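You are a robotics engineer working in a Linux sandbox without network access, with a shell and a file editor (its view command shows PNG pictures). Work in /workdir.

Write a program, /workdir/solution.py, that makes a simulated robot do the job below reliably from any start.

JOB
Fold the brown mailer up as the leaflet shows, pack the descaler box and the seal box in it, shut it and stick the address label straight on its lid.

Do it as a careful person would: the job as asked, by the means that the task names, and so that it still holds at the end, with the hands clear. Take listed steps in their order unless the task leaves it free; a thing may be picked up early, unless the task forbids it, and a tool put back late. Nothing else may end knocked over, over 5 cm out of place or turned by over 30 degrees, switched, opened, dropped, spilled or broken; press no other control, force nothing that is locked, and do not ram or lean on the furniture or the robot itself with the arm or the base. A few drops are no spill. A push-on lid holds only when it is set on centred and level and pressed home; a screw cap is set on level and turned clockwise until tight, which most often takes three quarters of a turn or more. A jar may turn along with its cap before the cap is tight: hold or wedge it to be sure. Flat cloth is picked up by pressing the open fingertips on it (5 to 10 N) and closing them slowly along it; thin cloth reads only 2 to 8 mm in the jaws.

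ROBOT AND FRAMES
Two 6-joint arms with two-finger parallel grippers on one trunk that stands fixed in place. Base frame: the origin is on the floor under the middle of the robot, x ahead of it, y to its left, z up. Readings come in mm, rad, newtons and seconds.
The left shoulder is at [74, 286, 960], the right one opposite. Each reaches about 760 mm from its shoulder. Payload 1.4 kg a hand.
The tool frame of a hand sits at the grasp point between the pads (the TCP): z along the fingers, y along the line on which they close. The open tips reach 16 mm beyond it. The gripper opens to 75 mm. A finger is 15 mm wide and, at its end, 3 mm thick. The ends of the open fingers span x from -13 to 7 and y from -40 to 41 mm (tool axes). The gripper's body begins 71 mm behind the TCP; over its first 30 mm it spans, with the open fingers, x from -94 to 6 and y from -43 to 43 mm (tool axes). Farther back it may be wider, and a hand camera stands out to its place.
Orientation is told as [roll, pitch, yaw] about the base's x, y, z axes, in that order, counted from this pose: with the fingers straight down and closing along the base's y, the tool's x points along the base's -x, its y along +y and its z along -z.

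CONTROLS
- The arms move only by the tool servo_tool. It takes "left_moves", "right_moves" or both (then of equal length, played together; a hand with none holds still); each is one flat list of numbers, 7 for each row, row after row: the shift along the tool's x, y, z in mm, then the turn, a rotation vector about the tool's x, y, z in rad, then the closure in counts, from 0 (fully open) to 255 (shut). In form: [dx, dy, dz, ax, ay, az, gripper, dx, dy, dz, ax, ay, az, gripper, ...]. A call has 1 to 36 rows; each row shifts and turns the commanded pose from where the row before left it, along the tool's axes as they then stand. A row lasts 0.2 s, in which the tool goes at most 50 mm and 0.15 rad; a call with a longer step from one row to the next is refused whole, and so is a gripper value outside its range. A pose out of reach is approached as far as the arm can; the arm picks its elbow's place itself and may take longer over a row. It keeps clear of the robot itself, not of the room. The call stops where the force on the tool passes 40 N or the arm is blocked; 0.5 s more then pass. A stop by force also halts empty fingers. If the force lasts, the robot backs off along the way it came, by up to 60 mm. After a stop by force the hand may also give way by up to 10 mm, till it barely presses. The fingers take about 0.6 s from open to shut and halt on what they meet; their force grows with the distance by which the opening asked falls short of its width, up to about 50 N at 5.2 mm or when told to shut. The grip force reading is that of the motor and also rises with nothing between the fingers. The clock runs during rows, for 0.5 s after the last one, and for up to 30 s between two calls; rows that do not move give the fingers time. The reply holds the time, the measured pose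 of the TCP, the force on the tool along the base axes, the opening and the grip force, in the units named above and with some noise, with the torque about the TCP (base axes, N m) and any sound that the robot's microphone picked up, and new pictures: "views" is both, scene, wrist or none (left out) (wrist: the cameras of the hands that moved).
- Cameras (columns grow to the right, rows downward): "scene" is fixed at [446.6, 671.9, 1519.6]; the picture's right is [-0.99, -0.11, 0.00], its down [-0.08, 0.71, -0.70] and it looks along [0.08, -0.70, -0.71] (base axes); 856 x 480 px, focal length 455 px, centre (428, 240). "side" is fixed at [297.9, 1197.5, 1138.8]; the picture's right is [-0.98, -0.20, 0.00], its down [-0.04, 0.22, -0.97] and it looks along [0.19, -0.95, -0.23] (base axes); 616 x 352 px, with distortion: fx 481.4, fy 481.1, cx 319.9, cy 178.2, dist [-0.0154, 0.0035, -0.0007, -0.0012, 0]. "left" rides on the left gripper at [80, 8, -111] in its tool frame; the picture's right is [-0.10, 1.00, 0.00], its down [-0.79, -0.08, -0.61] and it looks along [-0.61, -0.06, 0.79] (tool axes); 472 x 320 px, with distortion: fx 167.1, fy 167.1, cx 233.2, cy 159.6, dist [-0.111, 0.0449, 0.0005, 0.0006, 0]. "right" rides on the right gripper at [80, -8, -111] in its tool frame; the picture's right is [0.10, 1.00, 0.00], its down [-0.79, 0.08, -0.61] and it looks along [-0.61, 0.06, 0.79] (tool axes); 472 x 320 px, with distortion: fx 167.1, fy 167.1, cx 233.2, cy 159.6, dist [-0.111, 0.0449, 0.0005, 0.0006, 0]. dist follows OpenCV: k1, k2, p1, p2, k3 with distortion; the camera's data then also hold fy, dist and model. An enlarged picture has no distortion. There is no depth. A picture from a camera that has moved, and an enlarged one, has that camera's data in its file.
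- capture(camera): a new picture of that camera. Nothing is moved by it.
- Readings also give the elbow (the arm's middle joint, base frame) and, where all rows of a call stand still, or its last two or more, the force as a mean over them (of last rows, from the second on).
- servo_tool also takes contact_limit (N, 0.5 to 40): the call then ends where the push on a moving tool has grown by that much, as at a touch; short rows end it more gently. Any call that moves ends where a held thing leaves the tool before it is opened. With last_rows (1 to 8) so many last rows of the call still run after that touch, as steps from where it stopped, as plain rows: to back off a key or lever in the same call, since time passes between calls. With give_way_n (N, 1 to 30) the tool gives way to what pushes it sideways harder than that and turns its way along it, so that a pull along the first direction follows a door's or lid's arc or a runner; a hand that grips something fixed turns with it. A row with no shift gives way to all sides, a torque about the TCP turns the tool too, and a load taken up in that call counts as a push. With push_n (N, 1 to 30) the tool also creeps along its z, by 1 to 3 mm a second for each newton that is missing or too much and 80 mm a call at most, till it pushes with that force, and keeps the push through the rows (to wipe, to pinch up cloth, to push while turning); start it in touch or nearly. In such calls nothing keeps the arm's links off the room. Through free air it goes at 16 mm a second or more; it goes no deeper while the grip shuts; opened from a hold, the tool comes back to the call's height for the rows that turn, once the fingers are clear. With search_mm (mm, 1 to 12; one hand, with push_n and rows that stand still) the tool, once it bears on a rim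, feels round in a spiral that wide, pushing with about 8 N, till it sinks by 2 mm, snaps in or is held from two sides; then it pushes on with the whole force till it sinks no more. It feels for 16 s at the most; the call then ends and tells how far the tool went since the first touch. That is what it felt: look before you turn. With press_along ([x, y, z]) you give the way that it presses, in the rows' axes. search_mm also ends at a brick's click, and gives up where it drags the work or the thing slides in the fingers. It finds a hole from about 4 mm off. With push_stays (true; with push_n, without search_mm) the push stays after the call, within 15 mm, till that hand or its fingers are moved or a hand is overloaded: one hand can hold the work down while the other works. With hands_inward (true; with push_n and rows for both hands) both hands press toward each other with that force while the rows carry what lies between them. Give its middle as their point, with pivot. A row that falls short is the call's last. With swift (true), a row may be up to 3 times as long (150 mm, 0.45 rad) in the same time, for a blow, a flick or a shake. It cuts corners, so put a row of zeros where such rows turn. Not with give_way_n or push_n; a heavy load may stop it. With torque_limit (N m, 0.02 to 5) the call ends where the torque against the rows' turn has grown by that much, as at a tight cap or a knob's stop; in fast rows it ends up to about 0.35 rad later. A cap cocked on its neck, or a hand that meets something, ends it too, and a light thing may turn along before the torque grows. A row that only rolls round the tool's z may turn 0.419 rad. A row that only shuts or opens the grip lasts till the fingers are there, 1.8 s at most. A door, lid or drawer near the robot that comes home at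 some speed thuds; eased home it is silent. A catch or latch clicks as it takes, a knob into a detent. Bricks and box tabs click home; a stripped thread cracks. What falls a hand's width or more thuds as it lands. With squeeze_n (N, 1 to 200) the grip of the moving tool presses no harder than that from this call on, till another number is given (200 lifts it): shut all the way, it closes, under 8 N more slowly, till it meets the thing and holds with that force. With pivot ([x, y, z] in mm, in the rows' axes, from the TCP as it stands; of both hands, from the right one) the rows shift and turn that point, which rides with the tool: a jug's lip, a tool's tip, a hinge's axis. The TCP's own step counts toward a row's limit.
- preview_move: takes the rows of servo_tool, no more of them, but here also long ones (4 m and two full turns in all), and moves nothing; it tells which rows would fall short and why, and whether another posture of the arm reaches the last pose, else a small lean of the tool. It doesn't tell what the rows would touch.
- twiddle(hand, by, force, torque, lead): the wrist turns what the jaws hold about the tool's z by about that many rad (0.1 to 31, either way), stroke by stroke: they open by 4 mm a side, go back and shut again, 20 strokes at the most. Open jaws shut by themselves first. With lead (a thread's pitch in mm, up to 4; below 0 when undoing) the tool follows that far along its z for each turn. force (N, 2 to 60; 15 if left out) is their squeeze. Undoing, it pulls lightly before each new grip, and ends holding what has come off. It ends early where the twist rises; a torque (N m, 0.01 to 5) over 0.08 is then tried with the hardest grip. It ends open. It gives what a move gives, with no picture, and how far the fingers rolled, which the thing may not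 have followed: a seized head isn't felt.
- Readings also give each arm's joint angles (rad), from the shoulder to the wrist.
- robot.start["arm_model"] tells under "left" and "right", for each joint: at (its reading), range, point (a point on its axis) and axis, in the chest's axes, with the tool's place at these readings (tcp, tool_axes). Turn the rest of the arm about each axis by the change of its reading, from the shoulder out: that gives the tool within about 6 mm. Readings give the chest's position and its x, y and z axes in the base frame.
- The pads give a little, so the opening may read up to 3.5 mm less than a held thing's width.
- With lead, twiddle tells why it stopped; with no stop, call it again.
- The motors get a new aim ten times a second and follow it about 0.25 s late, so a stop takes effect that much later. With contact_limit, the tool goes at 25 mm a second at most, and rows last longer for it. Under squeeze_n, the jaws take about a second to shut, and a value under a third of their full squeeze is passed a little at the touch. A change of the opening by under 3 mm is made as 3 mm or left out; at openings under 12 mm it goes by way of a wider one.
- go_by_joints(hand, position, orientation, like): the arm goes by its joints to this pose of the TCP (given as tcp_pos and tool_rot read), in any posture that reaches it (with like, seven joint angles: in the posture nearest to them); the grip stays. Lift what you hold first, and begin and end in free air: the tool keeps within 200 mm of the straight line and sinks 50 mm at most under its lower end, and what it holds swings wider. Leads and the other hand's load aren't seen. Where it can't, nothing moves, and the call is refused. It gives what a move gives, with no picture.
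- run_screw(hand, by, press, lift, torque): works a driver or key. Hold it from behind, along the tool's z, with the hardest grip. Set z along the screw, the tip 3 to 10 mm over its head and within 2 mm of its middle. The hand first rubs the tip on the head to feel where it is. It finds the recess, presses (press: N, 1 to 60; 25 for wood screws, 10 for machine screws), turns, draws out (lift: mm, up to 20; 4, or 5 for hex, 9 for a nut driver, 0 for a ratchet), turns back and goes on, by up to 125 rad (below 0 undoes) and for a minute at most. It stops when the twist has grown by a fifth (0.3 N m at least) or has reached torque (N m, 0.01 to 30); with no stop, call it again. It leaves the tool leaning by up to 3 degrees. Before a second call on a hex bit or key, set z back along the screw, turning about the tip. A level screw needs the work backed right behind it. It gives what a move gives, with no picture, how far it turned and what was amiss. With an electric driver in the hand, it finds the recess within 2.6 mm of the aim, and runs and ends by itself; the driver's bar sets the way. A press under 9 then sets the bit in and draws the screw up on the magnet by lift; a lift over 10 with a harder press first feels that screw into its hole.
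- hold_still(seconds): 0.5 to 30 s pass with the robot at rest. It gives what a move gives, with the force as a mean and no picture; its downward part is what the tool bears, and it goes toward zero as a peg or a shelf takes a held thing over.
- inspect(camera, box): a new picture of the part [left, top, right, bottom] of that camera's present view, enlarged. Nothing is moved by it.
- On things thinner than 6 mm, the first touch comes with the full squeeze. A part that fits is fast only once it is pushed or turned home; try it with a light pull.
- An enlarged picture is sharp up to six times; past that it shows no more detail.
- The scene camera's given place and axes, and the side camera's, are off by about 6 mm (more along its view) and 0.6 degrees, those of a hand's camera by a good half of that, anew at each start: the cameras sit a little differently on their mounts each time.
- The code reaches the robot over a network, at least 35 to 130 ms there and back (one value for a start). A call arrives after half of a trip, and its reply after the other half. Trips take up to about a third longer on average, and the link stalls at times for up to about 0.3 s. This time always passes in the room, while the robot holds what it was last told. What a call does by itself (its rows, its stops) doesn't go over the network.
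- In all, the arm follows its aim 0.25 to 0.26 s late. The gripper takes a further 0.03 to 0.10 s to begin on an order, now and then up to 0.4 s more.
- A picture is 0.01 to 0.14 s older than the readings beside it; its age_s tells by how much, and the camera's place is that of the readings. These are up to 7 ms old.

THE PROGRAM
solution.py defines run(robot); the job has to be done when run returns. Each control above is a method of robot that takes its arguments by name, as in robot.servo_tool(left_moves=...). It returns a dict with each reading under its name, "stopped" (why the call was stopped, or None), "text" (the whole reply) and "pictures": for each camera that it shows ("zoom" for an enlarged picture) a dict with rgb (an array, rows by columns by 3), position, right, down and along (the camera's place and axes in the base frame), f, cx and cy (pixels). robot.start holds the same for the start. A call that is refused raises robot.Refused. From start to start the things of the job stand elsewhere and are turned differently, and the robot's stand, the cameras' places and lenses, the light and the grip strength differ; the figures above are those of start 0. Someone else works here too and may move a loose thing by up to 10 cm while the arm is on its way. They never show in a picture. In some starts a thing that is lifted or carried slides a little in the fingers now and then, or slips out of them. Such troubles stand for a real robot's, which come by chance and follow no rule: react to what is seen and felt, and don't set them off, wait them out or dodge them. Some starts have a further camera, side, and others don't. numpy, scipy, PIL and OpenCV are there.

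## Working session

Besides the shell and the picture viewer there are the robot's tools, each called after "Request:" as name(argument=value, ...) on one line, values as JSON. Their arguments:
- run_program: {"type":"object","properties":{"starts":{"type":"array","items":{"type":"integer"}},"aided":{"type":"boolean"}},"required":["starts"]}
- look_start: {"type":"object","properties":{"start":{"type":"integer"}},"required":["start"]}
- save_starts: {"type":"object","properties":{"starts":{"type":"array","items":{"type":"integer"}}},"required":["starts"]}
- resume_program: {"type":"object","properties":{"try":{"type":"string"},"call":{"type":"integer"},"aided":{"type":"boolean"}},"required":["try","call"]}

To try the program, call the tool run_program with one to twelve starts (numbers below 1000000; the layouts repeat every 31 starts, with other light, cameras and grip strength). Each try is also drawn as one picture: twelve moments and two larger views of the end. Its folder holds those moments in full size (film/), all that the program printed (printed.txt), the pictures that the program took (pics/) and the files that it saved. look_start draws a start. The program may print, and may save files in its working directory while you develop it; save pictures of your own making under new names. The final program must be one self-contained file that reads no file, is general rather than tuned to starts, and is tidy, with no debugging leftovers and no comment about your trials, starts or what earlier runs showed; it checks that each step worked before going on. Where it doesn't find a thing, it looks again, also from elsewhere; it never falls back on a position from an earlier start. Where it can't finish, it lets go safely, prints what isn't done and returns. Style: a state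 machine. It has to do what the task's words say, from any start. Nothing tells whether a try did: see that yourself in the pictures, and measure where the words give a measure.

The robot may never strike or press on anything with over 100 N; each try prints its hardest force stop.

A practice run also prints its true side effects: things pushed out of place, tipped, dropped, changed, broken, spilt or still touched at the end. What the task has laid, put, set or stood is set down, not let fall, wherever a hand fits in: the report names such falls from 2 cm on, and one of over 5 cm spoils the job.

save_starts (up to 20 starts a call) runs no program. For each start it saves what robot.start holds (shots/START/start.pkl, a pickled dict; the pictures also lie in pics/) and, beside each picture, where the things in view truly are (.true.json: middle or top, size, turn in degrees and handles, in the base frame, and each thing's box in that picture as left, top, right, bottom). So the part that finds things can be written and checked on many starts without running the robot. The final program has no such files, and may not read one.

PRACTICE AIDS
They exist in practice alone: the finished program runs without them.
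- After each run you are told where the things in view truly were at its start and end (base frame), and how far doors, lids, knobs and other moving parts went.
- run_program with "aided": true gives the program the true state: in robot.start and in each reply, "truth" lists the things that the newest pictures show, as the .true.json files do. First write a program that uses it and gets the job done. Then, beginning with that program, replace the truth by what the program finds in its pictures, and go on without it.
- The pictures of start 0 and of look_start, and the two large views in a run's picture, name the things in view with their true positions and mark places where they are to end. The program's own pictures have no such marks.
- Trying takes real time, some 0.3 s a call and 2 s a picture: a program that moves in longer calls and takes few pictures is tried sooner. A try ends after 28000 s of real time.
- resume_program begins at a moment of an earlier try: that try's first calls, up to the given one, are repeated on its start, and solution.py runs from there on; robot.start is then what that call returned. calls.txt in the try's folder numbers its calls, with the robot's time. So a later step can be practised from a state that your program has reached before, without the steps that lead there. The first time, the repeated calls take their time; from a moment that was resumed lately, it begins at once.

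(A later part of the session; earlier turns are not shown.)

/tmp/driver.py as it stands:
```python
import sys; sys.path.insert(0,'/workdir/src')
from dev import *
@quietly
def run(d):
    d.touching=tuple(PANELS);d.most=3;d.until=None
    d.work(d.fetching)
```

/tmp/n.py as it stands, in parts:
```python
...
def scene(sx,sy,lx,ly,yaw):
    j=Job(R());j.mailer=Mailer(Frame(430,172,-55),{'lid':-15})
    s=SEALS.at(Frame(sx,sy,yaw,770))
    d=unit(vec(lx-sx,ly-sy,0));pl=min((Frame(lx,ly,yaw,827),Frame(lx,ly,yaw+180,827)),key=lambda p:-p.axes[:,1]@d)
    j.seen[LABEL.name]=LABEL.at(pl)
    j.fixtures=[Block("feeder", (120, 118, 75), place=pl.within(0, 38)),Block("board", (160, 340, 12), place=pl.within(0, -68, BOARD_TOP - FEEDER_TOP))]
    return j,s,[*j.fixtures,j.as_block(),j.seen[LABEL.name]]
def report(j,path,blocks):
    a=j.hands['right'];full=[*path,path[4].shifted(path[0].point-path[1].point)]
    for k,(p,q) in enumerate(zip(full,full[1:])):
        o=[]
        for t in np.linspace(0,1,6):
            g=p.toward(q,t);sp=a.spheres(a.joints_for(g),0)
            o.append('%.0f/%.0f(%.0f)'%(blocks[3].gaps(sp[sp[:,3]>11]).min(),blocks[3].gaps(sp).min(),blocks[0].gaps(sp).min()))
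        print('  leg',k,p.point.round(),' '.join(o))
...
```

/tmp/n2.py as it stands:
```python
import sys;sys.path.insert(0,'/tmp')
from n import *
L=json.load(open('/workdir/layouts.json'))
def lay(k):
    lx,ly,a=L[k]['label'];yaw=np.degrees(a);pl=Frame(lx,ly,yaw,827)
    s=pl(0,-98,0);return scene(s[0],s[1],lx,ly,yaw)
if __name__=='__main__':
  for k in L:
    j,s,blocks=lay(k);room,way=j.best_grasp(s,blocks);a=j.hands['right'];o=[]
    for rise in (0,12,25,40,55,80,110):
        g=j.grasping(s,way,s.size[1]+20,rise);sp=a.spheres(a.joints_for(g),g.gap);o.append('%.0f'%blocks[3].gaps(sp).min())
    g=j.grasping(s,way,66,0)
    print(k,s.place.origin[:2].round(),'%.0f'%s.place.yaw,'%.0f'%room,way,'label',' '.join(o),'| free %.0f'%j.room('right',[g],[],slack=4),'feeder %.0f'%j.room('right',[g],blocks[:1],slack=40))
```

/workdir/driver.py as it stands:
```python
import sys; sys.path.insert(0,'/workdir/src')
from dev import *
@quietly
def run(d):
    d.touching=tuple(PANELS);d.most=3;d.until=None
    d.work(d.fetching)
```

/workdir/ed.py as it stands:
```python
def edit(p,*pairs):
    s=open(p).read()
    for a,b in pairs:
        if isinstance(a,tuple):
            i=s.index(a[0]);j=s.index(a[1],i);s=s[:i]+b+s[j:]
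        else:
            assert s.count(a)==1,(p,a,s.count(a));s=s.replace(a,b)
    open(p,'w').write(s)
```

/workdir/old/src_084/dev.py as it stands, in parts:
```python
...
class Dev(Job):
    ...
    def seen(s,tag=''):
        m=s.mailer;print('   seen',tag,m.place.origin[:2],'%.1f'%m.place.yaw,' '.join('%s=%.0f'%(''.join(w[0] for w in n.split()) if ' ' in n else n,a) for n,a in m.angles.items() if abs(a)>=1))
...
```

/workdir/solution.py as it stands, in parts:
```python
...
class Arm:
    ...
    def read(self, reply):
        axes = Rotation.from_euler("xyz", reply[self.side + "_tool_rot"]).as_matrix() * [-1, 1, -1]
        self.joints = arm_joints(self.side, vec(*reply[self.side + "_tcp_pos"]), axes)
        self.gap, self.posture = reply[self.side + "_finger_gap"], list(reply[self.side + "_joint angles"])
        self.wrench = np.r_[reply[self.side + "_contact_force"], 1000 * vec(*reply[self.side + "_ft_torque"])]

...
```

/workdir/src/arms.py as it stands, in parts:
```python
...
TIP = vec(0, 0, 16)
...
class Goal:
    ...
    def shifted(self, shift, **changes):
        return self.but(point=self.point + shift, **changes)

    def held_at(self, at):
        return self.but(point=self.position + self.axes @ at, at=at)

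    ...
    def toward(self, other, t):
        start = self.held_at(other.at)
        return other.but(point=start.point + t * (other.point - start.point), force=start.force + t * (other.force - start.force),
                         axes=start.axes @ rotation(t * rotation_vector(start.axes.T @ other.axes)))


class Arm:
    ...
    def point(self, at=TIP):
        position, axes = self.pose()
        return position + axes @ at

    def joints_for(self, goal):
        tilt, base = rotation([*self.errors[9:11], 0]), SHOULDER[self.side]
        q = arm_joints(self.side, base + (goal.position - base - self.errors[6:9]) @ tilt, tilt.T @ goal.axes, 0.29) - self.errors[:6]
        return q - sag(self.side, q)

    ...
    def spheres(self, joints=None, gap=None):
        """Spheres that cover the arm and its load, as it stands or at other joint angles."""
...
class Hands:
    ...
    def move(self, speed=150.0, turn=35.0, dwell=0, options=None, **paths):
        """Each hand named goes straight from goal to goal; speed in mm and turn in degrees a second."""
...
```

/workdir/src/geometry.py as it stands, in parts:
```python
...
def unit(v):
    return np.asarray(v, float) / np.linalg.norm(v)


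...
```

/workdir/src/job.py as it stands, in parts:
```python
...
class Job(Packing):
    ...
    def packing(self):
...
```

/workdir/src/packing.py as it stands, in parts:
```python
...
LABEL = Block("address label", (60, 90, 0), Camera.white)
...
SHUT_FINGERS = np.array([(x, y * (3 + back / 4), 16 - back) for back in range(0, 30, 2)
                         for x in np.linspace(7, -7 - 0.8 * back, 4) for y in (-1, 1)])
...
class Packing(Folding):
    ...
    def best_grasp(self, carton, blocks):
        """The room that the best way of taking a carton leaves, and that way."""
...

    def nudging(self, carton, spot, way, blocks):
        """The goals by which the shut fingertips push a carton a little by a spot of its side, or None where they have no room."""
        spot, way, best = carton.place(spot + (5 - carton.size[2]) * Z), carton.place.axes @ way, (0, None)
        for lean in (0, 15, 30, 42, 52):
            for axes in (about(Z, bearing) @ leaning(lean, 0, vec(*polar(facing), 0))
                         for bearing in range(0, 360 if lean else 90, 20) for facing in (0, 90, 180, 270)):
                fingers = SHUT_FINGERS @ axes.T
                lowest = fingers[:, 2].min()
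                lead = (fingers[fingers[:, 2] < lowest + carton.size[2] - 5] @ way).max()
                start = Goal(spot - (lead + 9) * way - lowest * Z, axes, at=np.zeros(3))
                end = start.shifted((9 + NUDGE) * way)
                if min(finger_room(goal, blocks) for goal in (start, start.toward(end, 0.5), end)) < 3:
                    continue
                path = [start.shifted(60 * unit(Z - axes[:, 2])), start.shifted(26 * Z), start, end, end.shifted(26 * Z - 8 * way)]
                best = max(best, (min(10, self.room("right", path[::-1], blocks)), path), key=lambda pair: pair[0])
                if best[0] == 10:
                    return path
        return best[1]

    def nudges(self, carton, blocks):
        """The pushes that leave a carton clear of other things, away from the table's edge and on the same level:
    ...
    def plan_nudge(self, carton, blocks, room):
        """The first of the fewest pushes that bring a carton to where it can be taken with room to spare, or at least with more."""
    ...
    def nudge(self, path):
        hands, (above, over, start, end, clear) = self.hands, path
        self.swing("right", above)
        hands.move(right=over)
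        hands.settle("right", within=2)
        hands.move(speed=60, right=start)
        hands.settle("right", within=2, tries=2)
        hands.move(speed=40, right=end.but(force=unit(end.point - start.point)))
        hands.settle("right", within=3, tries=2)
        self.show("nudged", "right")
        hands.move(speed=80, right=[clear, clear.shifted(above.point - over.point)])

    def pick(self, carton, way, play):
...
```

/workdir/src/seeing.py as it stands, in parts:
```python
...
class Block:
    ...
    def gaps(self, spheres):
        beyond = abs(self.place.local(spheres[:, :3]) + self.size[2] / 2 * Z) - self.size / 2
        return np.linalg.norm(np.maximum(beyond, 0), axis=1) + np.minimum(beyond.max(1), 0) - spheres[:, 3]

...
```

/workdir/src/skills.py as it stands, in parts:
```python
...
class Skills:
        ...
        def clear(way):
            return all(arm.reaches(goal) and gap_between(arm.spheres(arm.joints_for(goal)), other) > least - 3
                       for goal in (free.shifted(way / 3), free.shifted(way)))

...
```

```bash
cd /workdir && grep -n "class Block" -A48 src/*.py | cut -d- -f3- | head -80; grep -n "def arm_spheres" -B25 -A22 src/*.py | cut -d- -f3-; cat src/job.py
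```

```text
src/seeing.py:84:class Block:
    """A carton or the label: its size, its colour, and where the middle of its top lies."""

    def __init__(self, name, size, colour=None, place=None):
        self.name, self.size, self.colour, self.place = name, vec(*size), colour, place
        self.outline = np.array([(1, 1), (-1, 1), (-1, -1), (1, -1)]) * self.size[:2] / 2

    def at(self, place):
        return type(self)(self.name, self.size, self.colour, place)

    def on_edge(self):
        return Block(self.name, self.size[[0, 2, 1]], self.colour, self.place)

    def changed(self, change, names):
        return self.at(self.place.moved(*change))

    def lines(self, count):
        top, share = np.c_[self.outline, np.zeros(4)], np.linspace(0, 1, count, endpoint=False)[:, None]
        bottom = top - self.size[2] * Z
        ends = [*zip(top, np.roll(top, -1, 0)), *zip(bottom, np.roll(bottom, -1, 0)), *zip(top, bottom)]
        return [self.place(a + (b - a) * share) for a, b in ends[:12 if self.size[2] else 4]]

    def edges(self):
        lines = [line[2:-1:1 if k < 8 else 3] for k, line in enumerate(self.lines(20))]
        return np.vstack(lines), np.vstack([np.tile(unit(line[1] - line[0]), (len(line), 1)) for line in lines])

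    def faces(self, finely=False):
        top = np.vstack(self.lines(4)[:4])
        return [top - depth * self.place.axes[:, 2] for depth in np.linspace(0, self.size[2], 1 + int(self.size[2] / 2))]

    def gaps(self, spheres):
        beyond = abs(self.place.local(spheres[:, :3]) + self.size[2] / 2 * Z) - self.size / 2
        return np.linalg.norm(np.maximum(beyond, 0), axis=1) + np.minimum(beyond.max(1), 0) - spheres[:, 3]

    def looks(self, view):
        tint = self.colour(view.camera)
        return np.clip(tint, 0, 1), tint, view.hidden

    def search(self, view, region, height, stand=None):
        """How well this thing matches at best in a view, and the thing in that place; it may lie on a dark stand of a given outline."""
        likeness, _, hidden = self.looks(view)
        against = 1 - likeness if stand is None else view.camera.black()
        score, place = match_shape(view.camera, np.float32((likeness - against) / 2 * (hidden == 0)), [self.outline],
                                   12 if stand is None else stand, height, region, 3.0, range(-180, 0 if stand is None else 180, 6))
        return score, self.at(place)


class Sheet(Block):
    """The label in hand: it may turn and tilt about the spot by which it is held, and hang in the hand's shadow."""
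    elbow = np.arccos(np.clip((r * r + h * h - UPPER_ARM**2 - FOREARM**2) / (2 * UPPER_ARM * FOREARM), -1, np.cos(straightest)))
    lift = np.arctan2(r, h) - np.arctan2(FOREARM * np.sin(elbow), UPPER_ARM + FOREARM * np.cos(elbow))
    x0 = np.cos(pitch) * out - np.sin(pitch) * Z
    y0 = (np.sin(pitch) * out + np.cos(pitch) * Z) * np.cos(swing) + across * np.sin(swing)
    return vec(heading, lift, elbow + ELBOW_BEND, pitch - lift - elbow - ELBOW_BEND, swing, np.arctan2(x @ y0, x @ x0))


def joint_room(q):
    return min((q - JOINT_LOW).min(), (JOINT_HIGH - q).min())


def jacobian(side, q, at):
    """Motion (shift over turn) of a point of the tool for each joint."""
    position, axes, (shoulder, elbow, wrist, knuckle) = arm_points(side, q)
    across = vec(-np.sin(q[0]), np.cos(q[0]), 0)
    spin = np.array([Z, across, across, across, np.cross(knuckle - wrist, across) / WRIST, axes[:, 2]])
    levers = position + axes @ at - np.array([SHOULDER[side], shoulder, elbow, wrist, knuckle, knuckle])
    return np.vstack([np.cross(spin, levers).T, spin.T])


def sag(side, q):
    """How far the hand's weight bends the wrist."""
    return LINK_GIVE * vec(0, 0, 0, 1, 1, 0) * jacobian(side, q, vec(-30, 0, -120))[2] * -8.8


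src/arms.py:74:def arm_spheres(side, q, gap):
    """Rows of x, y, z, radius that cover an arm."""
    position, axes, (shoulder, elbow, wrist, knuckle) = arm_points(side, q)
    back = np.cross(knuckle - wrist, vec(-np.sin(q[0]), np.cos(q[0]), 0)) / WRIST
    rods = [(shoulder, elbow, 42, 7), (elbow, wrist, 40, 8), (wrist, knuckle, 34, 3),
            (knuckle + 25 * back, knuckle + 60 * back, 32, 2), (wrist + 25 * back, wrist + 55 * back, 28, 2)]
    hand = [((-43, 0, -180), (-43, 0, -100), 30, 4), ((0, 0, -118), (70, 0, -118), 12, 4), ((87, 0, -118),) * 2 + (22, 1)]
    hand += [((-82, y, -78), (-8, y, -78), 17, 4) for y in (-28, 0, 28)]
    for s in (-1, 1):
        y = s * gap / 2
        hand += [((-88, y + s * 13, -58), (-6, y + s * 13, -58), 15, 5), ((-50, y + s * 9, -40), (-4, y + s * 9, -36), 12, 3),
                 ((-22, y + s * 6, -16), (-2, y + s * 6, -16), 10, 2), ((-6, y + s * 3, -2), (0, y + s, 10), 8, 2)]
    rods += [(position + axes @ a, position + axes @ b, r, n) for a, b, r, n in hand]
    return np.vstack([np.c_[np.linspace(a, b, n), np.full(n, r)] for a, b, r, n in rods])


def gap_between(a, b):
    return (np.linalg.norm(a[:, None, :3] - b[None, :, :3], axis=2) - a[:, None, 3] - b[None, :, 3]).min()


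def gap_to_trunk(spheres):
    s = spheres[5:]
    return (np.hypot(np.maximum(s[:, 0] - 178, 0), np.maximum(abs(s[:, 2] - 850) - 50, 0)) - s[:, 3]).min()
from packing import *

# ---------------------------------------------------------------- the state machine

MOST_VISITS, MOST_TROUBLES = 18, 6
MOST_ASKEW, MOST_PROUD = 6.0, 8.0


class Job(Packing):
    """Each state looks at how things stand, does its step if that is still to do, and names the state that follows.
    After trouble the hands let go, the mailer is looked over, and the same state is entered anew."""

    def work(self, state):
        troubled, visits, troubles = False, Counter(), Counter()
        while state and visits[state] < MOST_VISITS and troubles[state] < MOST_TROUBLES:
            visits[state] += 1
            try:
                if troubled:
                    self.recover()
                self.mark(state.__name__)
                state, troubled = state(), False
            except (Trouble, ValueError, self.hands.robot.Refused) as trouble:
                print(f"Trouble in {state.__name__.replace('_', ' ')}: {trouble}")
                self.note_trouble()
                troubles[state] += 1
                troubled = True
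        if state:
            print(f"Not done: {state.__name__.replace('_', ' ')}, and the steps after it")
        self.leave()

    def recover(self):
        self.clear_hands()
        if not self.at_work:
            self.find_blank()
        if self.calibrated:
            self.look(drift=30, least=0)
            self.lookout("left", self.mailer.place(0, 0, 30), 340)
            self.look(dict.fromkeys(self.at_work, 40), 20, least=0)
            self.look(dict.fromkeys(self.at_work, 12), least=0.25)
            self.park("left")

    def leave(self):
        for step in (self.clear_hands, self.put_back):
            try:
                step()
            except (Trouble, self.hands.robot.Refused) as trouble:
                print(f"Not done: taking the hands clear ({trouble})")

    def fetching(self):
        self.find_blank()
        if self.lies_at(TURNING_SPOT, 30):
            return self.calibrating
        self.slide_blank(TURNING_SPOT)
        return self.fetching

    def calibrating(self):
        if not self.lies_at(TURNING_SPOT, 45):
            return self.fetching
        self.calibrate()
        return self.placing

    def placing(self):
        self.at_work, yaw = (), self.mailer.place.yaw
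        if abs(yaw - WALL_SPOT.yaw) < 9:
            if self.lies_at(WALL_SPOT, 35):
                return self.raising_back
            self.park("right")
            self.slide_blank(WALL_SPOT)
        elif not self.lies_at(TURNING_SPOT, 60):
            self.park("right")
            self.slide_blank(TURNING_SPOT)
        elif yaw < -60:
            self.turn_blank(-48, vec(-205, 57, 0), -V)
        else:
            s = np.sign(WALL_SPOT.yaw - yaw)
            self.turn_blank(WALL_SPOT.yaw, vec(s * 83, 265, 0), -s * U)
        self.look(drift=20)
        return self.placing

    def raising_back(self):
        self.at_work, angles = ("back", "lid", "flap"), self.mailer.angles
        if angles["back"] > 80:
            return self.raising_front
        if not self.lies_at(WALL_SPOT, 45):
            self.slide_blank(WALL_SPOT)
            self.look(drift=20)
        self.raise_back_wall()
        return self.raising_back

    def raising_front(self):
        self.at_work = "front", "back", "lid", "flap"
        if self.mailer.angles["front"] > 62:
            self.park("right")
            return self.folding_right_ears
        if self.mailer.angles["front"] < 33:
            if self.mailer.angles["back"] < 72:
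                return self.raising_back
            if not self.lies_at(WALL_SPOT, 90):
                self.slide_blank(WALL_SPOT)
                self.look({"back": 5, "lid": 8}, 20)
            self.wedge_front_wall()
            self.lift_front_wall()
        if self.mailer.angles["front"] < 33:
            raise Trouble("the front wall was not lifted")
        self.overfold_front_wall()
        return self.raising_front

    def folding_right_ears(self):
        self.at_work = "front", "back", "right back ear", "right front ear"
        self.hold_front(-62, 0.43)
        self.carry(Frame(385, 285, -86))
        self.fold_ears("right")
        return self.raising_right_side

    def raising_right_side(self):
        self.at_work = "front", "back", "right outer", "right rim", "right inner"
        if self.mailer.angles["right outer"] > 32:
            return self.rolling_right_side
        self.hold_front(-62, 0.43)
        self.carry(Frame(400, 335, -86))
        if not self.ears_are_in("right"):
            return self.folding_right_ears
        self.raise_side("right", ROLLING_SPOT)
        return self.raising_right_side if self.mailer.angles["right outer"] > 32 else self.folding_right_ears

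    def rolling_right_side(self):
        self.hold_front(-62, 0.43)
        self.carry(ROLLING_SPOT)
        self.roll_side("right")
        return self.folding_left_ears

    def folding_left_ears(self):
        self.at_work = "lid", "left back ear", "left front ear"
        self.hold_side("right")
        self.carry(LEFT_SIDE_SPOT)
        self.fold_ears("left")
        return self.raising_left_side

    def raising_left_side(self):
        self.at_work = "left outer", "left rim", "left inner"
        if self.mailer.angles["left outer"] > 32:
            return self.rolling_left_side
        self.hold_side("right")
        self.carry(LEFT_SIDE_SPOT)
        if not self.ears_are_in("left"):
            return self.folding_left_ears
        self.raise_side("left")
        return self.raising_left_side if self.mailer.angles["left outer"] > 32 else self.folding_left_ears

    def rolling_left_side(self):
        self.hold_side("right")
        self.carry(LEFT_SIDE_SPOT)
        self.roll_side("left")
        return self.placing_for_packing

    def placing_for_packing(self):
        self.at_work = ("lid",)
        self.hold_side("left")
        self.park("right")
        self.carry(Frame(430, 172, -55), 2)
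        self.clear_hands()
        self.look({"lid": 8})
        return self.surveying

    def surveying(self):
        self.find_label()
        return self.packing

    def packing(self):
        left_out = [carton for carton in (DESCALER, SEALS) if carton.name not in self.packed]
        if not left_out:
            return self.placing_for_wings
        if not self.hands["right"].loaded and not any(self.fetch(carton) for carton in left_out):
            raise Trouble(f"the {left_out[0].name} lies out of reach")
        if self.hands["right"].loaded:
            self.put()
        return self.packing

    def placing_for_wings(self):
        self.park("right")
        self.look({"lid": 8})
        self.hold_side("left")
        self.carry(Frame(415, 225, -56), 2)
        return self.folding_left_wing

    def folding_left_wing(self):
        self.at_work = "lid", "left wing"
        if self.mailer.angles["left wing"] > WING_IS_IN:
            return self.folding_right_wing
        self.hold_side("right")
        self.carry(self.mailer.place, 10)
        self.fold_wing("left")
        return self.folding_left_wing

    def folding_right_wing(self):
        self.at_work = "lid", "right wing"
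        if self.mailer.angles["right wing"] > WING_IS_IN:
            return self.folding_flap
        self.hold_front(-48, 1.15)
        self.park("right")
        self.carry(Frame(402, 165, -88))
        self.fold_wing("right")
        return self.folding_right_wing

    def folding_flap(self):
        self.at_work = "lid", "flap"
        if self.mailer.angles["flap"] > 40:
            return self.placing_for_lid
        self.hold_front(-48, 1.15)
        self.carry(Frame(380, 156, -90), within=6)
        self.crease_flap("right")
        return self.folding_flap

    def placing_for_lid(self):
        self.park("right")
        self.hold_front(-48, 1.15)
        self.carry(Frame(380, 202, -84), 2)
        self.release()
        self.look({"lid": 10, "flap": 15})
        return self.shutting

    def shutting(self):
        if self.mailer.angles["lid"] > LID_IS_TUCKED:
            return self.pressing_lid
        if self.mailer.angles["lid"] < 20:
            self.lean_lid()
        else:
            self.tuck_lid()
        return self.shutting

    def pressing_lid(self):
        if self.press_lid() > MOST_PROUD:
            raise Trouble("the lid does not come down")
        self.look_at_lid()
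        return self.peeling_label if self.mailer.angles["lid"] > LID_IS_TUCKED else self.shutting

    def peeling_label(self):
        self.at_work = ("lid",)
        self.find_label()
        self.park("left", "right")
        self.peel()
        return self.sticking_label

    def sticking_label(self):
        side = self.label_plan[0]
        if self.label_is_on_feeder():
            self.hands[side].unload()
            return self.peeling_label
        if self.hands[side].loaded:
            self.stick()
        return self.pressing_label

    def pressing_label(self):
        place = self.label_on_lid()
        if place is None:
            return self.peeling_label
        self.dab(place)
        return self.checking

    def checking(self):
        place = self.label_on_lid()
        self.look_at_lid()
        if self.mailer.angles["lid"] < LID_IS_TUCKED:
            print("Not done: the lid has come open again")
        if place is None or abs(wrap(place.yaw - self.mailer.place.yaw, 180)) > MOST_ASKEW:
            print("Not done: the label does not lie straight on the lid")


def run(robot):
    job = Job(robot)
    job.work(job.fetching)
```

```bash
cd /workdir && time python3 /tmp/n2.py
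```

```text
0 [ 587. -335.] -17 5 (0, 38, 11, 12) label 10 9 10 11 13 23 49 | free 41 feeder 29
1 [ 479. -179.] -139 5 (180, 38, -11, 12) label 10 9 10 11 13 23 49 | free 41 feeder 29
2 [ 436. -169.] -39 5 (0, 38, 11, 12) label 10 9 10 11 13 23 49 | free 41 feeder 29
3 [ 570. -159.] 106 -13 (180, 38, 11, 0) label -11 -9 -6 -5 0 13 36 | free 30 feeder 2
4 [ 464. -159.] -84 5 (180, 38, -11, 12) label 10 10 10 11 13 23 49 | free 41 feeder 29
5 [ 593. -115.] 107 -13 (180, 38, 11, 0) label -10 -9 -7 -9 -7 -2 25 | free -2 feeder -2
6 [ 475. -314.] -167 5 (180, 38, -11, 12) label 10 9 10 11 13 23 49 | free 41 feeder 29
7 [ 554. -280.] 120 6 (180, 38, -11, 12) label 10 10 10 11 13 23 49 | free 41 feeder 29
8 [ 612. -137.] 163 6 (180, 38, -11, 12) label 10 10 10 11 14 23 49 | free 41 feeder 30
9 [ 561. -125.] -118 5 (180, 38, -11, 12) label 10 9 10 11 13 23 49 | free 41 feeder 29
10 [544. -90.] -83 5 (180, 38, -11, 12) label 10 9 10 11 13 23 49 | free 41 feeder 29
11 [ 416. -243.] -59 5 (0, 38, 11, 12) label 10 9 10 11 13 23 49 | free 41 feeder 29
12 [ 621. -164.] -62 5 (0, 38, 11, 12) label 10 9 10 11 13 23 49 | free 36 feeder 29
13 [ 385. -329.] -8 6 (0, 38, 11, 12) label 10 10 10 11 13 23 49 | free 21 feeder 21
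14 [ 549. -285.] -52 5 (0, 38, 11, 12) label 10 9 10 11 13 23 49 | free 41 feeder 29
15 [ 341. -311.] 162 2 (180, 32, -11, 0) label 7 10 11 12 14 23 49 | free 6 feeder 6
16 [ 421. -310.] 106 5 (180, 38, -11, 12) label 10 10 10 11 13 23 49 | free 41 feeder 29
17 [ 462. -163.] -100 5 (180, 38, -11, 12) label 10 9 10 11 13 23 49 | free 41 feeder 29
18 [ 498. -267.] 67 6 (0, 38, 11, 12) label 10 10 10 11 13 23 49 | free 41 feeder 29
19 [ 548. -176.] 57 6 (0, 38, 11, 12) label 11 10 10 11 14 23 49 | free 41 feeder 30
20 [ 456. -181.] -36 5 (0, 38, 11, 12) label 10 9 10 11 13 23 49 | free 41 feeder 29
21 [ 619. -179.] 24 6 (0, 38, 11, 12) label 10 10 10 11 14 23 49 | free 41 feeder 30
22 [ 548. -172.] 176 6 (180, 38, -11, 12) label 10 10 10 11 14 23 49 | free 41 feeder 30
23 [ 598. -344.] -18 5 (0, 38, 11, 12) label 10 9 10 11 13 23 49 | free 41 feeder 29
24 [ 423. -256.] 80 5 (0, 38, 11, 12) label 10 10 10 11 13 23 49 | free 41 feeder 29
25 [ 457. -169.] 80 6 (0, 38, 11, 12) label 10 10 10 11 13 23 49 | free 41 feeder 29
26 [ 341. -189.] -20 -4 (0, 32, 6, 0) label -1 4 5 7 12 20 45 | free 1 feeder 1
27 [ 318. -158.] -74 5 (180, 38, -11, 12) label 10 10 10 11 13 23 49 | free 38 feeder 29
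28 [ 574. -138.] 171 6 (180, 38, -11, 12) label 10 10 10 11 14 23 49 | free 41 feeder 30
29 [ 504. -162.] 76 6 (0, 38, 11, 12) label 10 10 10 11 13 23 49 | free 41 feeder 29
30 [ 440. -181.] -35 5 (0, 38, 11, 12) label 10 9 10 11 13 23 49 | free 41 feeder 29
real	0m12.200s
user	0m11.921s
sys	0m0.302s
```

```bash
cd /workdir && cat > /tmp/n3.py <<'EOF'
import sys;sys.path.insert(0,'/tmp')
from n2 import *
def chain(j,s,blocks,name):
    for it in range(5):
        t=time.time();room,way=j.best_grasp(s,blocks)
        if room>=0: print(name,'grasp',round(room),way);return
        path=j.plan_nudge(s,blocks,room)
        print(name,'room %.0f'%room,way,'plan',bool(path),'%.0fs'%(time.time()-t))
        if not path: return
        print('  z',(path[2].axes[:,2]*100).round(),'x',(path[2].axes[:,0]*100).round(),'way',(path[3].point-path[2].point).round(), 'local', (s.place.axes.T@(path[3].point-path[2].point)).round());report(j,path,blocks)
        w=unit(path[3].point-path[2].point)
        best=min(j.nudges(s,blocks),key=lambda n:np.linalg.norm(s.place.axes@n[2]-w)*100+np.linalg.norm(np.cross(s.place(n[1])[:2]-path[2].held_at(TIP).point[:2],w[:2])))
        s=best[0]
if __name__=='__main__':
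  for k in sys.argv[1:]:
    j,s,blocks=lay(k);chain(j,s,blocks,k)
EOF
time python3 /tmp/n3.py 3 5 26
```

```text
3 room -13 (180, 38, 11, 0) plan True 28s
  z [ 26.   0. -97.] x [-97.   0. -26.] way [ 10. -36.   0.] local [-37.   0.   0.]
  leg 0 [ 533. -111.  834.] 40/31(46) 36/29(45) 31/28(45) 28/28(44) 26/26(43) 24/24(43)
  leg 1 [ 541. -111.  800.] 24/24(43) 24/24(41) 21/21(38) 18/18(34) 16/16(29) 14/14(25)
  leg 2 [ 541. -111.  774.] 14/14(25) 12/12(21) 11/11(18) 11/11(17) 11/11(17) 11/11(17)
  leg 3 [ 551. -146.  774.] 11/11(17) 13/13(22) 15/15(27) 18/18(32) 19/19(37) 20/20(43)
  leg 4 [ 549. -138.  800.] 20/20(43) 21/21(43) 24/22(44) 27/22(45) 32/23(45) 36/25(46)
3 room -5 (180, 38, 0, 0) plan True 4s
  z [ 20. -17. -97.] x [-74.  62. -26.] way [34. 14.  0.] local [  0. -37.   0.]
  leg 0 [ 546. -217.  834.] 35/18(29) 30/18(26) 25/17(25) 21/17(25) 18/18(23) 17/17(21)
  leg 1 [ 552. -222.  800.] 17/17(21) 15/15(20) 15/15(18) 14/14(15) 12/12(13) 11/11(10)
  leg 2 [ 552. -222.  774.] 11/11(10) 12/12(14) 14/14(17) 19/19(17) 19/19(17) 19/19(19)
  leg 3 [ 586. -208.  774.] 19/19(19) 24/24(24) 29/29(28) 30/30(33) 32/32(38) 32/32(43)
  leg 4 [ 579. -211.  800.] 32/32(43) 32/32(50) 34/34(51) 37/34(53) 40/35(54) 44/36(55)
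3 grasp 9 (180, 44, 0, 0)
5 room -13 (180, 38, 11, 0) plan True 42s
  z [ 25.  43. -87.] x [-87.  50.   0.] way [-11.  35.   0.] local [37.  0.  0.]
  leg 0 [ 588. -189.  830.] 55/39(39) 50/40(39) 47/40(38) 43/39(37) 41/39(37) 40/40(35)
  leg 1 [ 596. -176.  798.] 40/40(35) 39/39(34) 39/39(33) 36/36(33) 31/31(31) 26/26(26)
  leg 2 [ 596. -176.  772.] 26/26(26) 26/26(26) 26/26(22) 22/22(16) 18/18(11) 14/14(7)
  leg 3 [ 585. -141.  772.] 14/14(7) 14/14(8) 15/15(10) 17/17(13) 18/18(17) 18/18(21)
  leg 4 [ 587. -148.  798.] 18/18(21) 18/18(25) 20/20(28) 23/19(31) 28/19(32) 32/21(34)
5 room -13 (0, 38, -11, 0) plan True 22s
  z [ 47. -17. -87.] x [-34. -94.  -0.] way [36.  7.  0.] local [  0. -37.   0.]
  leg 0 [525. -68. 830.] 47/24(17) 42/25(15) 37/26(15) 32/24(14) 28/23(13) 25/24(13)
  leg 1 [539. -73. 798.] 25/24(13) 24/24(13) 24/24(12) 25/25(12) 27/27(12) 26/26(12)
  leg 2 [539. -73. 772.] 26/26(12) 26/26(15) 26/26(19) 26/26(23) 26/26(26) 26/26(26)
  leg 3 [576. -67. 772.] 26/26(26) 31/31(29) 36/36(29) 39/39(30) 37/37(31) 36/36(32)
  leg 4 [568. -68. 798.] 36/36(32) 37/37(33) 38/36(36) 41/36(36) 44/37(38) 48/37(39)
5 grasp 2 (0, 44, -6, 0)
26 room -4 (0, 32, 6, 0) plan True 3s
  z [   0.    0. -100.] x [-34.  94.   0.] way [ 35. -13.   0.] local [37. -0.  0.]
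  leg 0 [ 289. -154.  833.] 47/39(53) 43/37(51) 38/35(50) 35/34(50) 32/32(49) 30/30(48)
  leg 1 [ 289. -154.  799.] 30/30(48) 30/30(47) 28/28(46) 26/26(44) 23/23(41) 19/19(39)
  leg 2 [ 289. -154.  773.] 19/19(39) 18/18(39) 18/18(39) 18/18(39) 18/18(39) 18/18(39)
  leg 3 [ 323. -167.  773.] 18/18(39) 20/20(41) 22/22(44) 23/23(46) 23/23(47) 24/24(48)
  leg 4 [ 316. -164.  799.] 24/24(48) 26/26(49) 29/26(50) 33/27(50) 38/29(51) 43/29(53)
26 grasp 4 (0, 32, 11, 0)/tmp/n3.py:12: DeprecationWarning: Arrays of 2-dimensional vectors are deprecated. Use arrays of 3-dimensional vectors instead. (deprecated in NumPy 2.0)
  best=min(j.nudges(s,blocks),key=lambda n:np.linalg.norm(s.place.axes@n[2]-w)*100+np.linalg.norm(np.cross(s.place(n[1])[:2]-path[2].held_at(TIP).point[:2],w[:2])))

real	1m40.713s
user	1m40.292s
sys	0m0.152s
```

```bash
cd /workdir && cat > /tmp/e.py <<'EOF'
from ed import edit
edit('src/packing.py',
('''    def nudging(self, carton, spot, way, blocks):
''','''    def room_to_label(self, goals):
        """How far the right hand, fingers and all, stays from the label's bare glue on its way through the goals."""
        arm = self.hands["right"]
        way = [first.toward(second, share) for first, second in zip(goals, goals[1:]) for share in (0, 0.33, 0.67)] + goals[-1:]
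        return min(self.seen[LABEL.name].gaps(arm.spheres(arm.joints_for(goal), goal.gap)).min() for goal in way)

    def nudging(self, carton, spot, way, blocks):
'''),
('''                path = [start.shifted(60 * unit(Z - axes[:, 2])), start.shifted(26 * Z), start, end, end.shifted(26 * Z - 8 * way)]
                best = max(best, (min(10, self.room("right", path[::-1], blocks)), path), key=lambda pair: pair[0])
''','''                away, clear = 60 * unit(Z - axes[:, 2]), end.shifted(26 * Z - 8 * way)
                path = [start.shifted(away), start.shifted(26 * Z), start, end, clear, clear.shifted(away - 26 * Z)]
                room = min(10, self.room("right", path[::-1], blocks))
                if room > best[0]:
                    best = max(best, (min(room, self.room_to_label(path) - 5), path), key=lambda pair: pair[0])
'''),
('''        hands, (above, over, start, end, clear) = self.hands, path
''','''        hands, (above, over, start, end, *leaving) = self.hands, path
'''),
('''        hands.move(speed=80, right=[clear, clear.shifted(above.point - over.point)])
''','''        hands.move(speed=80, right=leaving)
'''))
EOF
PYTHONPATH=. python3 /tmp/e.py && sed -i 's/full=\[\*path,path\[4\].shifted(path\[0\].point-path\[1\].point)\]/full=path/' /tmp/n.py && time python3 -W ignore /tmp/n3.py 3 5 26
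```

```text
3 room -13 (180, 38, 11, 0) plan True 31s
  z [ 38. -32. -87.] x [-64. -77.  -0.] way [ 10. -36.   0.] local [-37.   0.   0.]
  leg 0 [528. -96. 830.] 59/42(45) 54/42(44) 50/42(45) 47/41(44) 44/41(44) 42/41(44)
  leg 1 [ 540. -106.  798.] 42/41(44) 41/41(43) 41/41(41) 42/42(36) 39/39(31) 34/34(26)
  leg 2 [ 540. -106.  772.] 34/34(26) 31/31(26) 28/28(26) 26/26(26) 23/23(26) 20/20(21)
  leg 3 [ 550. -142.  772.] 20/20(21) 21/21(22) 23/23(24) 24/24(27) 24/24(29) 24/24(33)
  leg 4 [ 548. -134.  798.] 24/24(33) 25/25(34) 27/24(36) 30/24(37) 34/25(38) 39/26(40)
3 room -5 (180, 38, 0, 0) plan True 4s
  z [ 25.  43. -87.] x [-87.  50.   0.] way [34. 14.  0.] local [  0. -37.   0.]
  leg 0 [ 540. -237.  830.] 49/25(19) 43/25(17) 38/27(16) 33/24(17) 29/23(16) 26/24(15)
  leg 1 [ 547. -224.  798.] 26/24(15) 25/25(15) 25/25(15) 26/26(15) 27/27(15) 26/26(15)
  leg 2 [ 547. -224.  772.] 26/26(15) 26/26(19) 26/26(23) 26/26(26) 26/26(26) 26/26(26)
  leg 3 [ 582. -209.  772.] 26/26(26) 31/31(31) 36/36(36) 40/40(36) 39/39(36) 38/38(36)
  leg 4 [ 574. -213.  798.] 38/38(36) 39/39(37) 41/38(39) 44/38(39) 48/39(41) 52/38(41)
3 grasp 9 (180, 44, 0, 0)
5 room -13 (180, 38, 11, 0) plan True 45s
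  z [ 25.  43. -87.] x [-87.  50.   0.] way [-11.  35.   0.] local [37.  0.  0.]
  leg 0 [ 588. -189.  830.] 55/39(39) 50/40(39) 47/40(38) 43/39(37) 41/39(37) 40/40(35)
  leg 1 [ 596. -176.  798.] 40/40(35) 39/39(34) 39/39(33) 36/36(33) 31/31(31) 26/26(26)
  leg 2 [ 596. -176.  772.] 26/26(26) 26/26(26) 26/26(22) 22/22(16) 18/18(11) 14/14(7)
  leg 3 [ 585. -141.  772.] 14/14(7) 14/14(8) 15/15(10) 17/17(13) 18/18(17) 18/18(21)
  leg 4 [ 587. -148.  798.] 18/18(21) 18/18(25) 20/20(28) 23/19(31) 28/19(32) 32/21(34)
5 room -13 (0, 38, -11, 0) plan True 26s
  z [ 47. -17. -87.] x [-34. -94.  -0.] way [36.  7.  0.] local [  0. -37.   0.]
  leg 0 [525. -68. 830.] 47/24(17) 42/25(15) 37/26(15) 32/24(14) 28/23(13) 25/24(13)
  leg 1 [539. -73. 798.] 25/24(13) 24/24(13) 24/24(12) 25/25(12) 27/27(12) 26/26(12)
  leg 2 [539. -73. 772.] 26/26(12) 26/26(15) 26/26(19) 26/26(23) 26/26(26) 26/26(26)
  leg 3 [576. -67. 772.] 26/26(26) 31/31(29) 36/36(29) 39/39(30) 37/37(31) 36/36(32)
  leg 4 [568. -68. 798.] 36/36(32) 37/37(33) 38/36(36) 41/36(36) 44/37(38) 48/37(39)
5 grasp 2 (0, 44, -6, 0)
26 room -4 (0, 32, 6, 0) plan True 3s
  z [   0.    0. -100.] x [-34.  94.   0.] way [ 35. -13.   0.] local [37. -0.  0.]
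  leg 0 [ 289. -154.  833.] 47/39(53) 43/37(51) 38/35(50) 35/34(50) 32/32(49) 30/30(48)
  leg 1 [ 289. -154.  799.] 30/30(48) 30/30(47) 28/28(46) 26/26(44) 23/23(41) 19/19(39)
  leg 2 [ 289. -154.  773.] 19/19(39) 18/18(39) 18/18(39) 18/18(39) 18/18(39) 18/18(39)
  leg 3 [ 323. -167.  773.] 18/18(39) 20/20(41) 22/22(44) 23/23(46) 23/23(47) 24/24(48)
  leg 4 [ 316. -164.  799.] 24/24(48) 26/26(49) 29/26(50) 33/27(50) 38/29(51) 43/29(53)
26 grasp 4 (0, 32, 11, 0)
real	1m51.768s
user	1m51.610s
sys	0m0.127s
```

```bash
cd /workdir && ls runs | tail -15; grep -n "def spheres" -A14 src/mailer.py src/arms.py | head -60
```

```text
132_start146
133_start144
134_start142
135_start147
135_start148
135_start149
135_start150
135_start151
135_start152
135_start153
135_start155
135_start156
135_start157
135_start158
135_start159
src/arms.py:202:    def spheres(self, joints=None, gap=None):
src/arms.py-203-        """Spheres that cover the arm and its load, as it stands or at other joint angles."""
src/arms.py-204-        joints = (self.joints if joints is None else joints) + self.errors[:6]
src/arms.py-205-        spheres = arm_spheres(self.side, joints, self.gap if gap is None else gap)
src/arms.py-206-        if self.loaded:
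src/arms.py-207-            position, axes, _ = arm_points(self.side, joints)
src/arms.py-208-            spheres = np.vstack([spheres, np.c_[position + self.load[:, :3] @ axes.T, self.load[:, 3]]])
src/arms.py-209-        return spheres + [*self.errors[6:9], 0]
src/arms.py-210-
src/arms.py-211-    def push(self):
src/arms.py-212-        """The force that the tool exerts, reckoned from how far the joints stay behind their aim."""
src/arms.py-213-        weight = 1 / vec(1, 1.5, 1.5, 0.25, 0.15, 0.15)
src/arms.py-214-        lever = jacobian(self.side, self.joints, self.goal.at)[:3].T
src/arms.py-215-        return np.linalg.lstsq(lever * weight[:, None], (self.aim - self.joints) / SERVO_GIVE * weight, rcond=None)[0]
src/arms.py-216-
```

```bash
cd /workdir && cp driver.py solution.py && (time python3 mock.py 7 2>&1 | tail -5)
```

```text
MOCK shutting pin 171 {'right feeder': -6}
MOCK shutting pin 173 {'right feeder': -9}
MOCK shutting pin 174 {'right feeder': -9}
MOCK shutting lift_off 191 {'right feeder': -7}
mock done []
real	1m5.559s
user	1m5.456s
sys	0m0.157s
```

```bash
cd /workdir && cat > /tmp/n4.py <<'EOF'
import sys;sys.path.insert(0,'/tmp')
from n import *
import packing
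old=lambda goal,blocks:(lambda points:min((b.gaps(np.c_[points,np.zeros(len(points))]).min() for b in blocks if b.place.origin[2]>points[:,2].min()),default=np.inf))(goal.position + (SHUT_FINGERS + np.sign(SHUT_FINGERS) * Y * goal.gap / 2) @ goal.axes.T)
packing.finger_room=old
j,s,blocks=scene(575,-138,559,-235,171)
room,way=j.best_grasp(s,blocks);print(room,way)
for label_check in (False,True):
    keep=j.room_to_label
    if not label_check: j.room_to_label=lambda g:100
    path=j.plan_nudge(s,blocks,room); j.room_to_label=keep
    print(label_check, bool(path), path and j.room_to_label(path))
    if path: report(j,path,blocks)
EOF
time python3 /tmp/n4.py
```

```text
-5.128717919387411 (180, 38, 0, 0)
False True -3.1387639733884356
  leg 0 [ 555. -179.  830.] 28/-1(22) 22/4(20) 16/2(19) 12/-3(17) 6/-2(16) 0/0(14)
  leg 1 [ 567. -189.  798.] 0/0(14) -2/-2(14) -2/-2(14) 1/1(14) 2/2(14) 1/1(14)
  leg 2 [ 567. -189.  772.] 1/1(14) 8/8(21) 15/15(29) 23/23(36) 30/30(38) 37/37(40)
  leg 3 [ 573. -153.  772.] 37/37(40) 35/35(43) 32/32(47) 30/30(46) 28/28(45) 27/25(43)
  leg 4 [ 571. -161.  798.] 27/25(43) 31/25(45) 34/26(46) 39/28(48) 44/27(49) 49/27(51)
True True 19.533164990418243
  leg 0 [ 612. -161.  830.] 35/29(52) 32/27(51) 29/27(51) 27/27(50) 26/26(50) 26/26(49)
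  leg 1 [ 628. -161.  798.] 26/26(49) 24/24(47) 22/22(41) 21/21(36) 20/20(31) 20/20(26)
  leg 2 [ 628. -161.  772.] 20/20(26) 20/20(26) 20/20(26) 20/20(26) 20/20(26) 22/22(26)
  leg 3 [ 591. -156.  772.] 22/22(26) 22/22(31) 22/22(36) 23/23(41) 24/24(47) 26/26(49)
  leg 4 [ 599. -157.  798.] 26/26(49) 26/26(50) 27/27(50) 29/27(51) 32/27(51) 35/29(52)
real	0m12.025s
user	0m12.079s
sys	0m0.091s
```

```bash
cd /workdir && python3 build.py && cp solution.py old/solution_136.py && cp -r src old/src_136 && wc -l solution.py && python3 -m pyflakes solution.py 2>&1 | head; python3 -c "import ast;ast.parse(open('solution.py').read())"; grep -n "open(\|pickle\|truth" solution.py | head
```

```text
2706 lines
2705 solution.py
python3.13: No module named pyflakes
```

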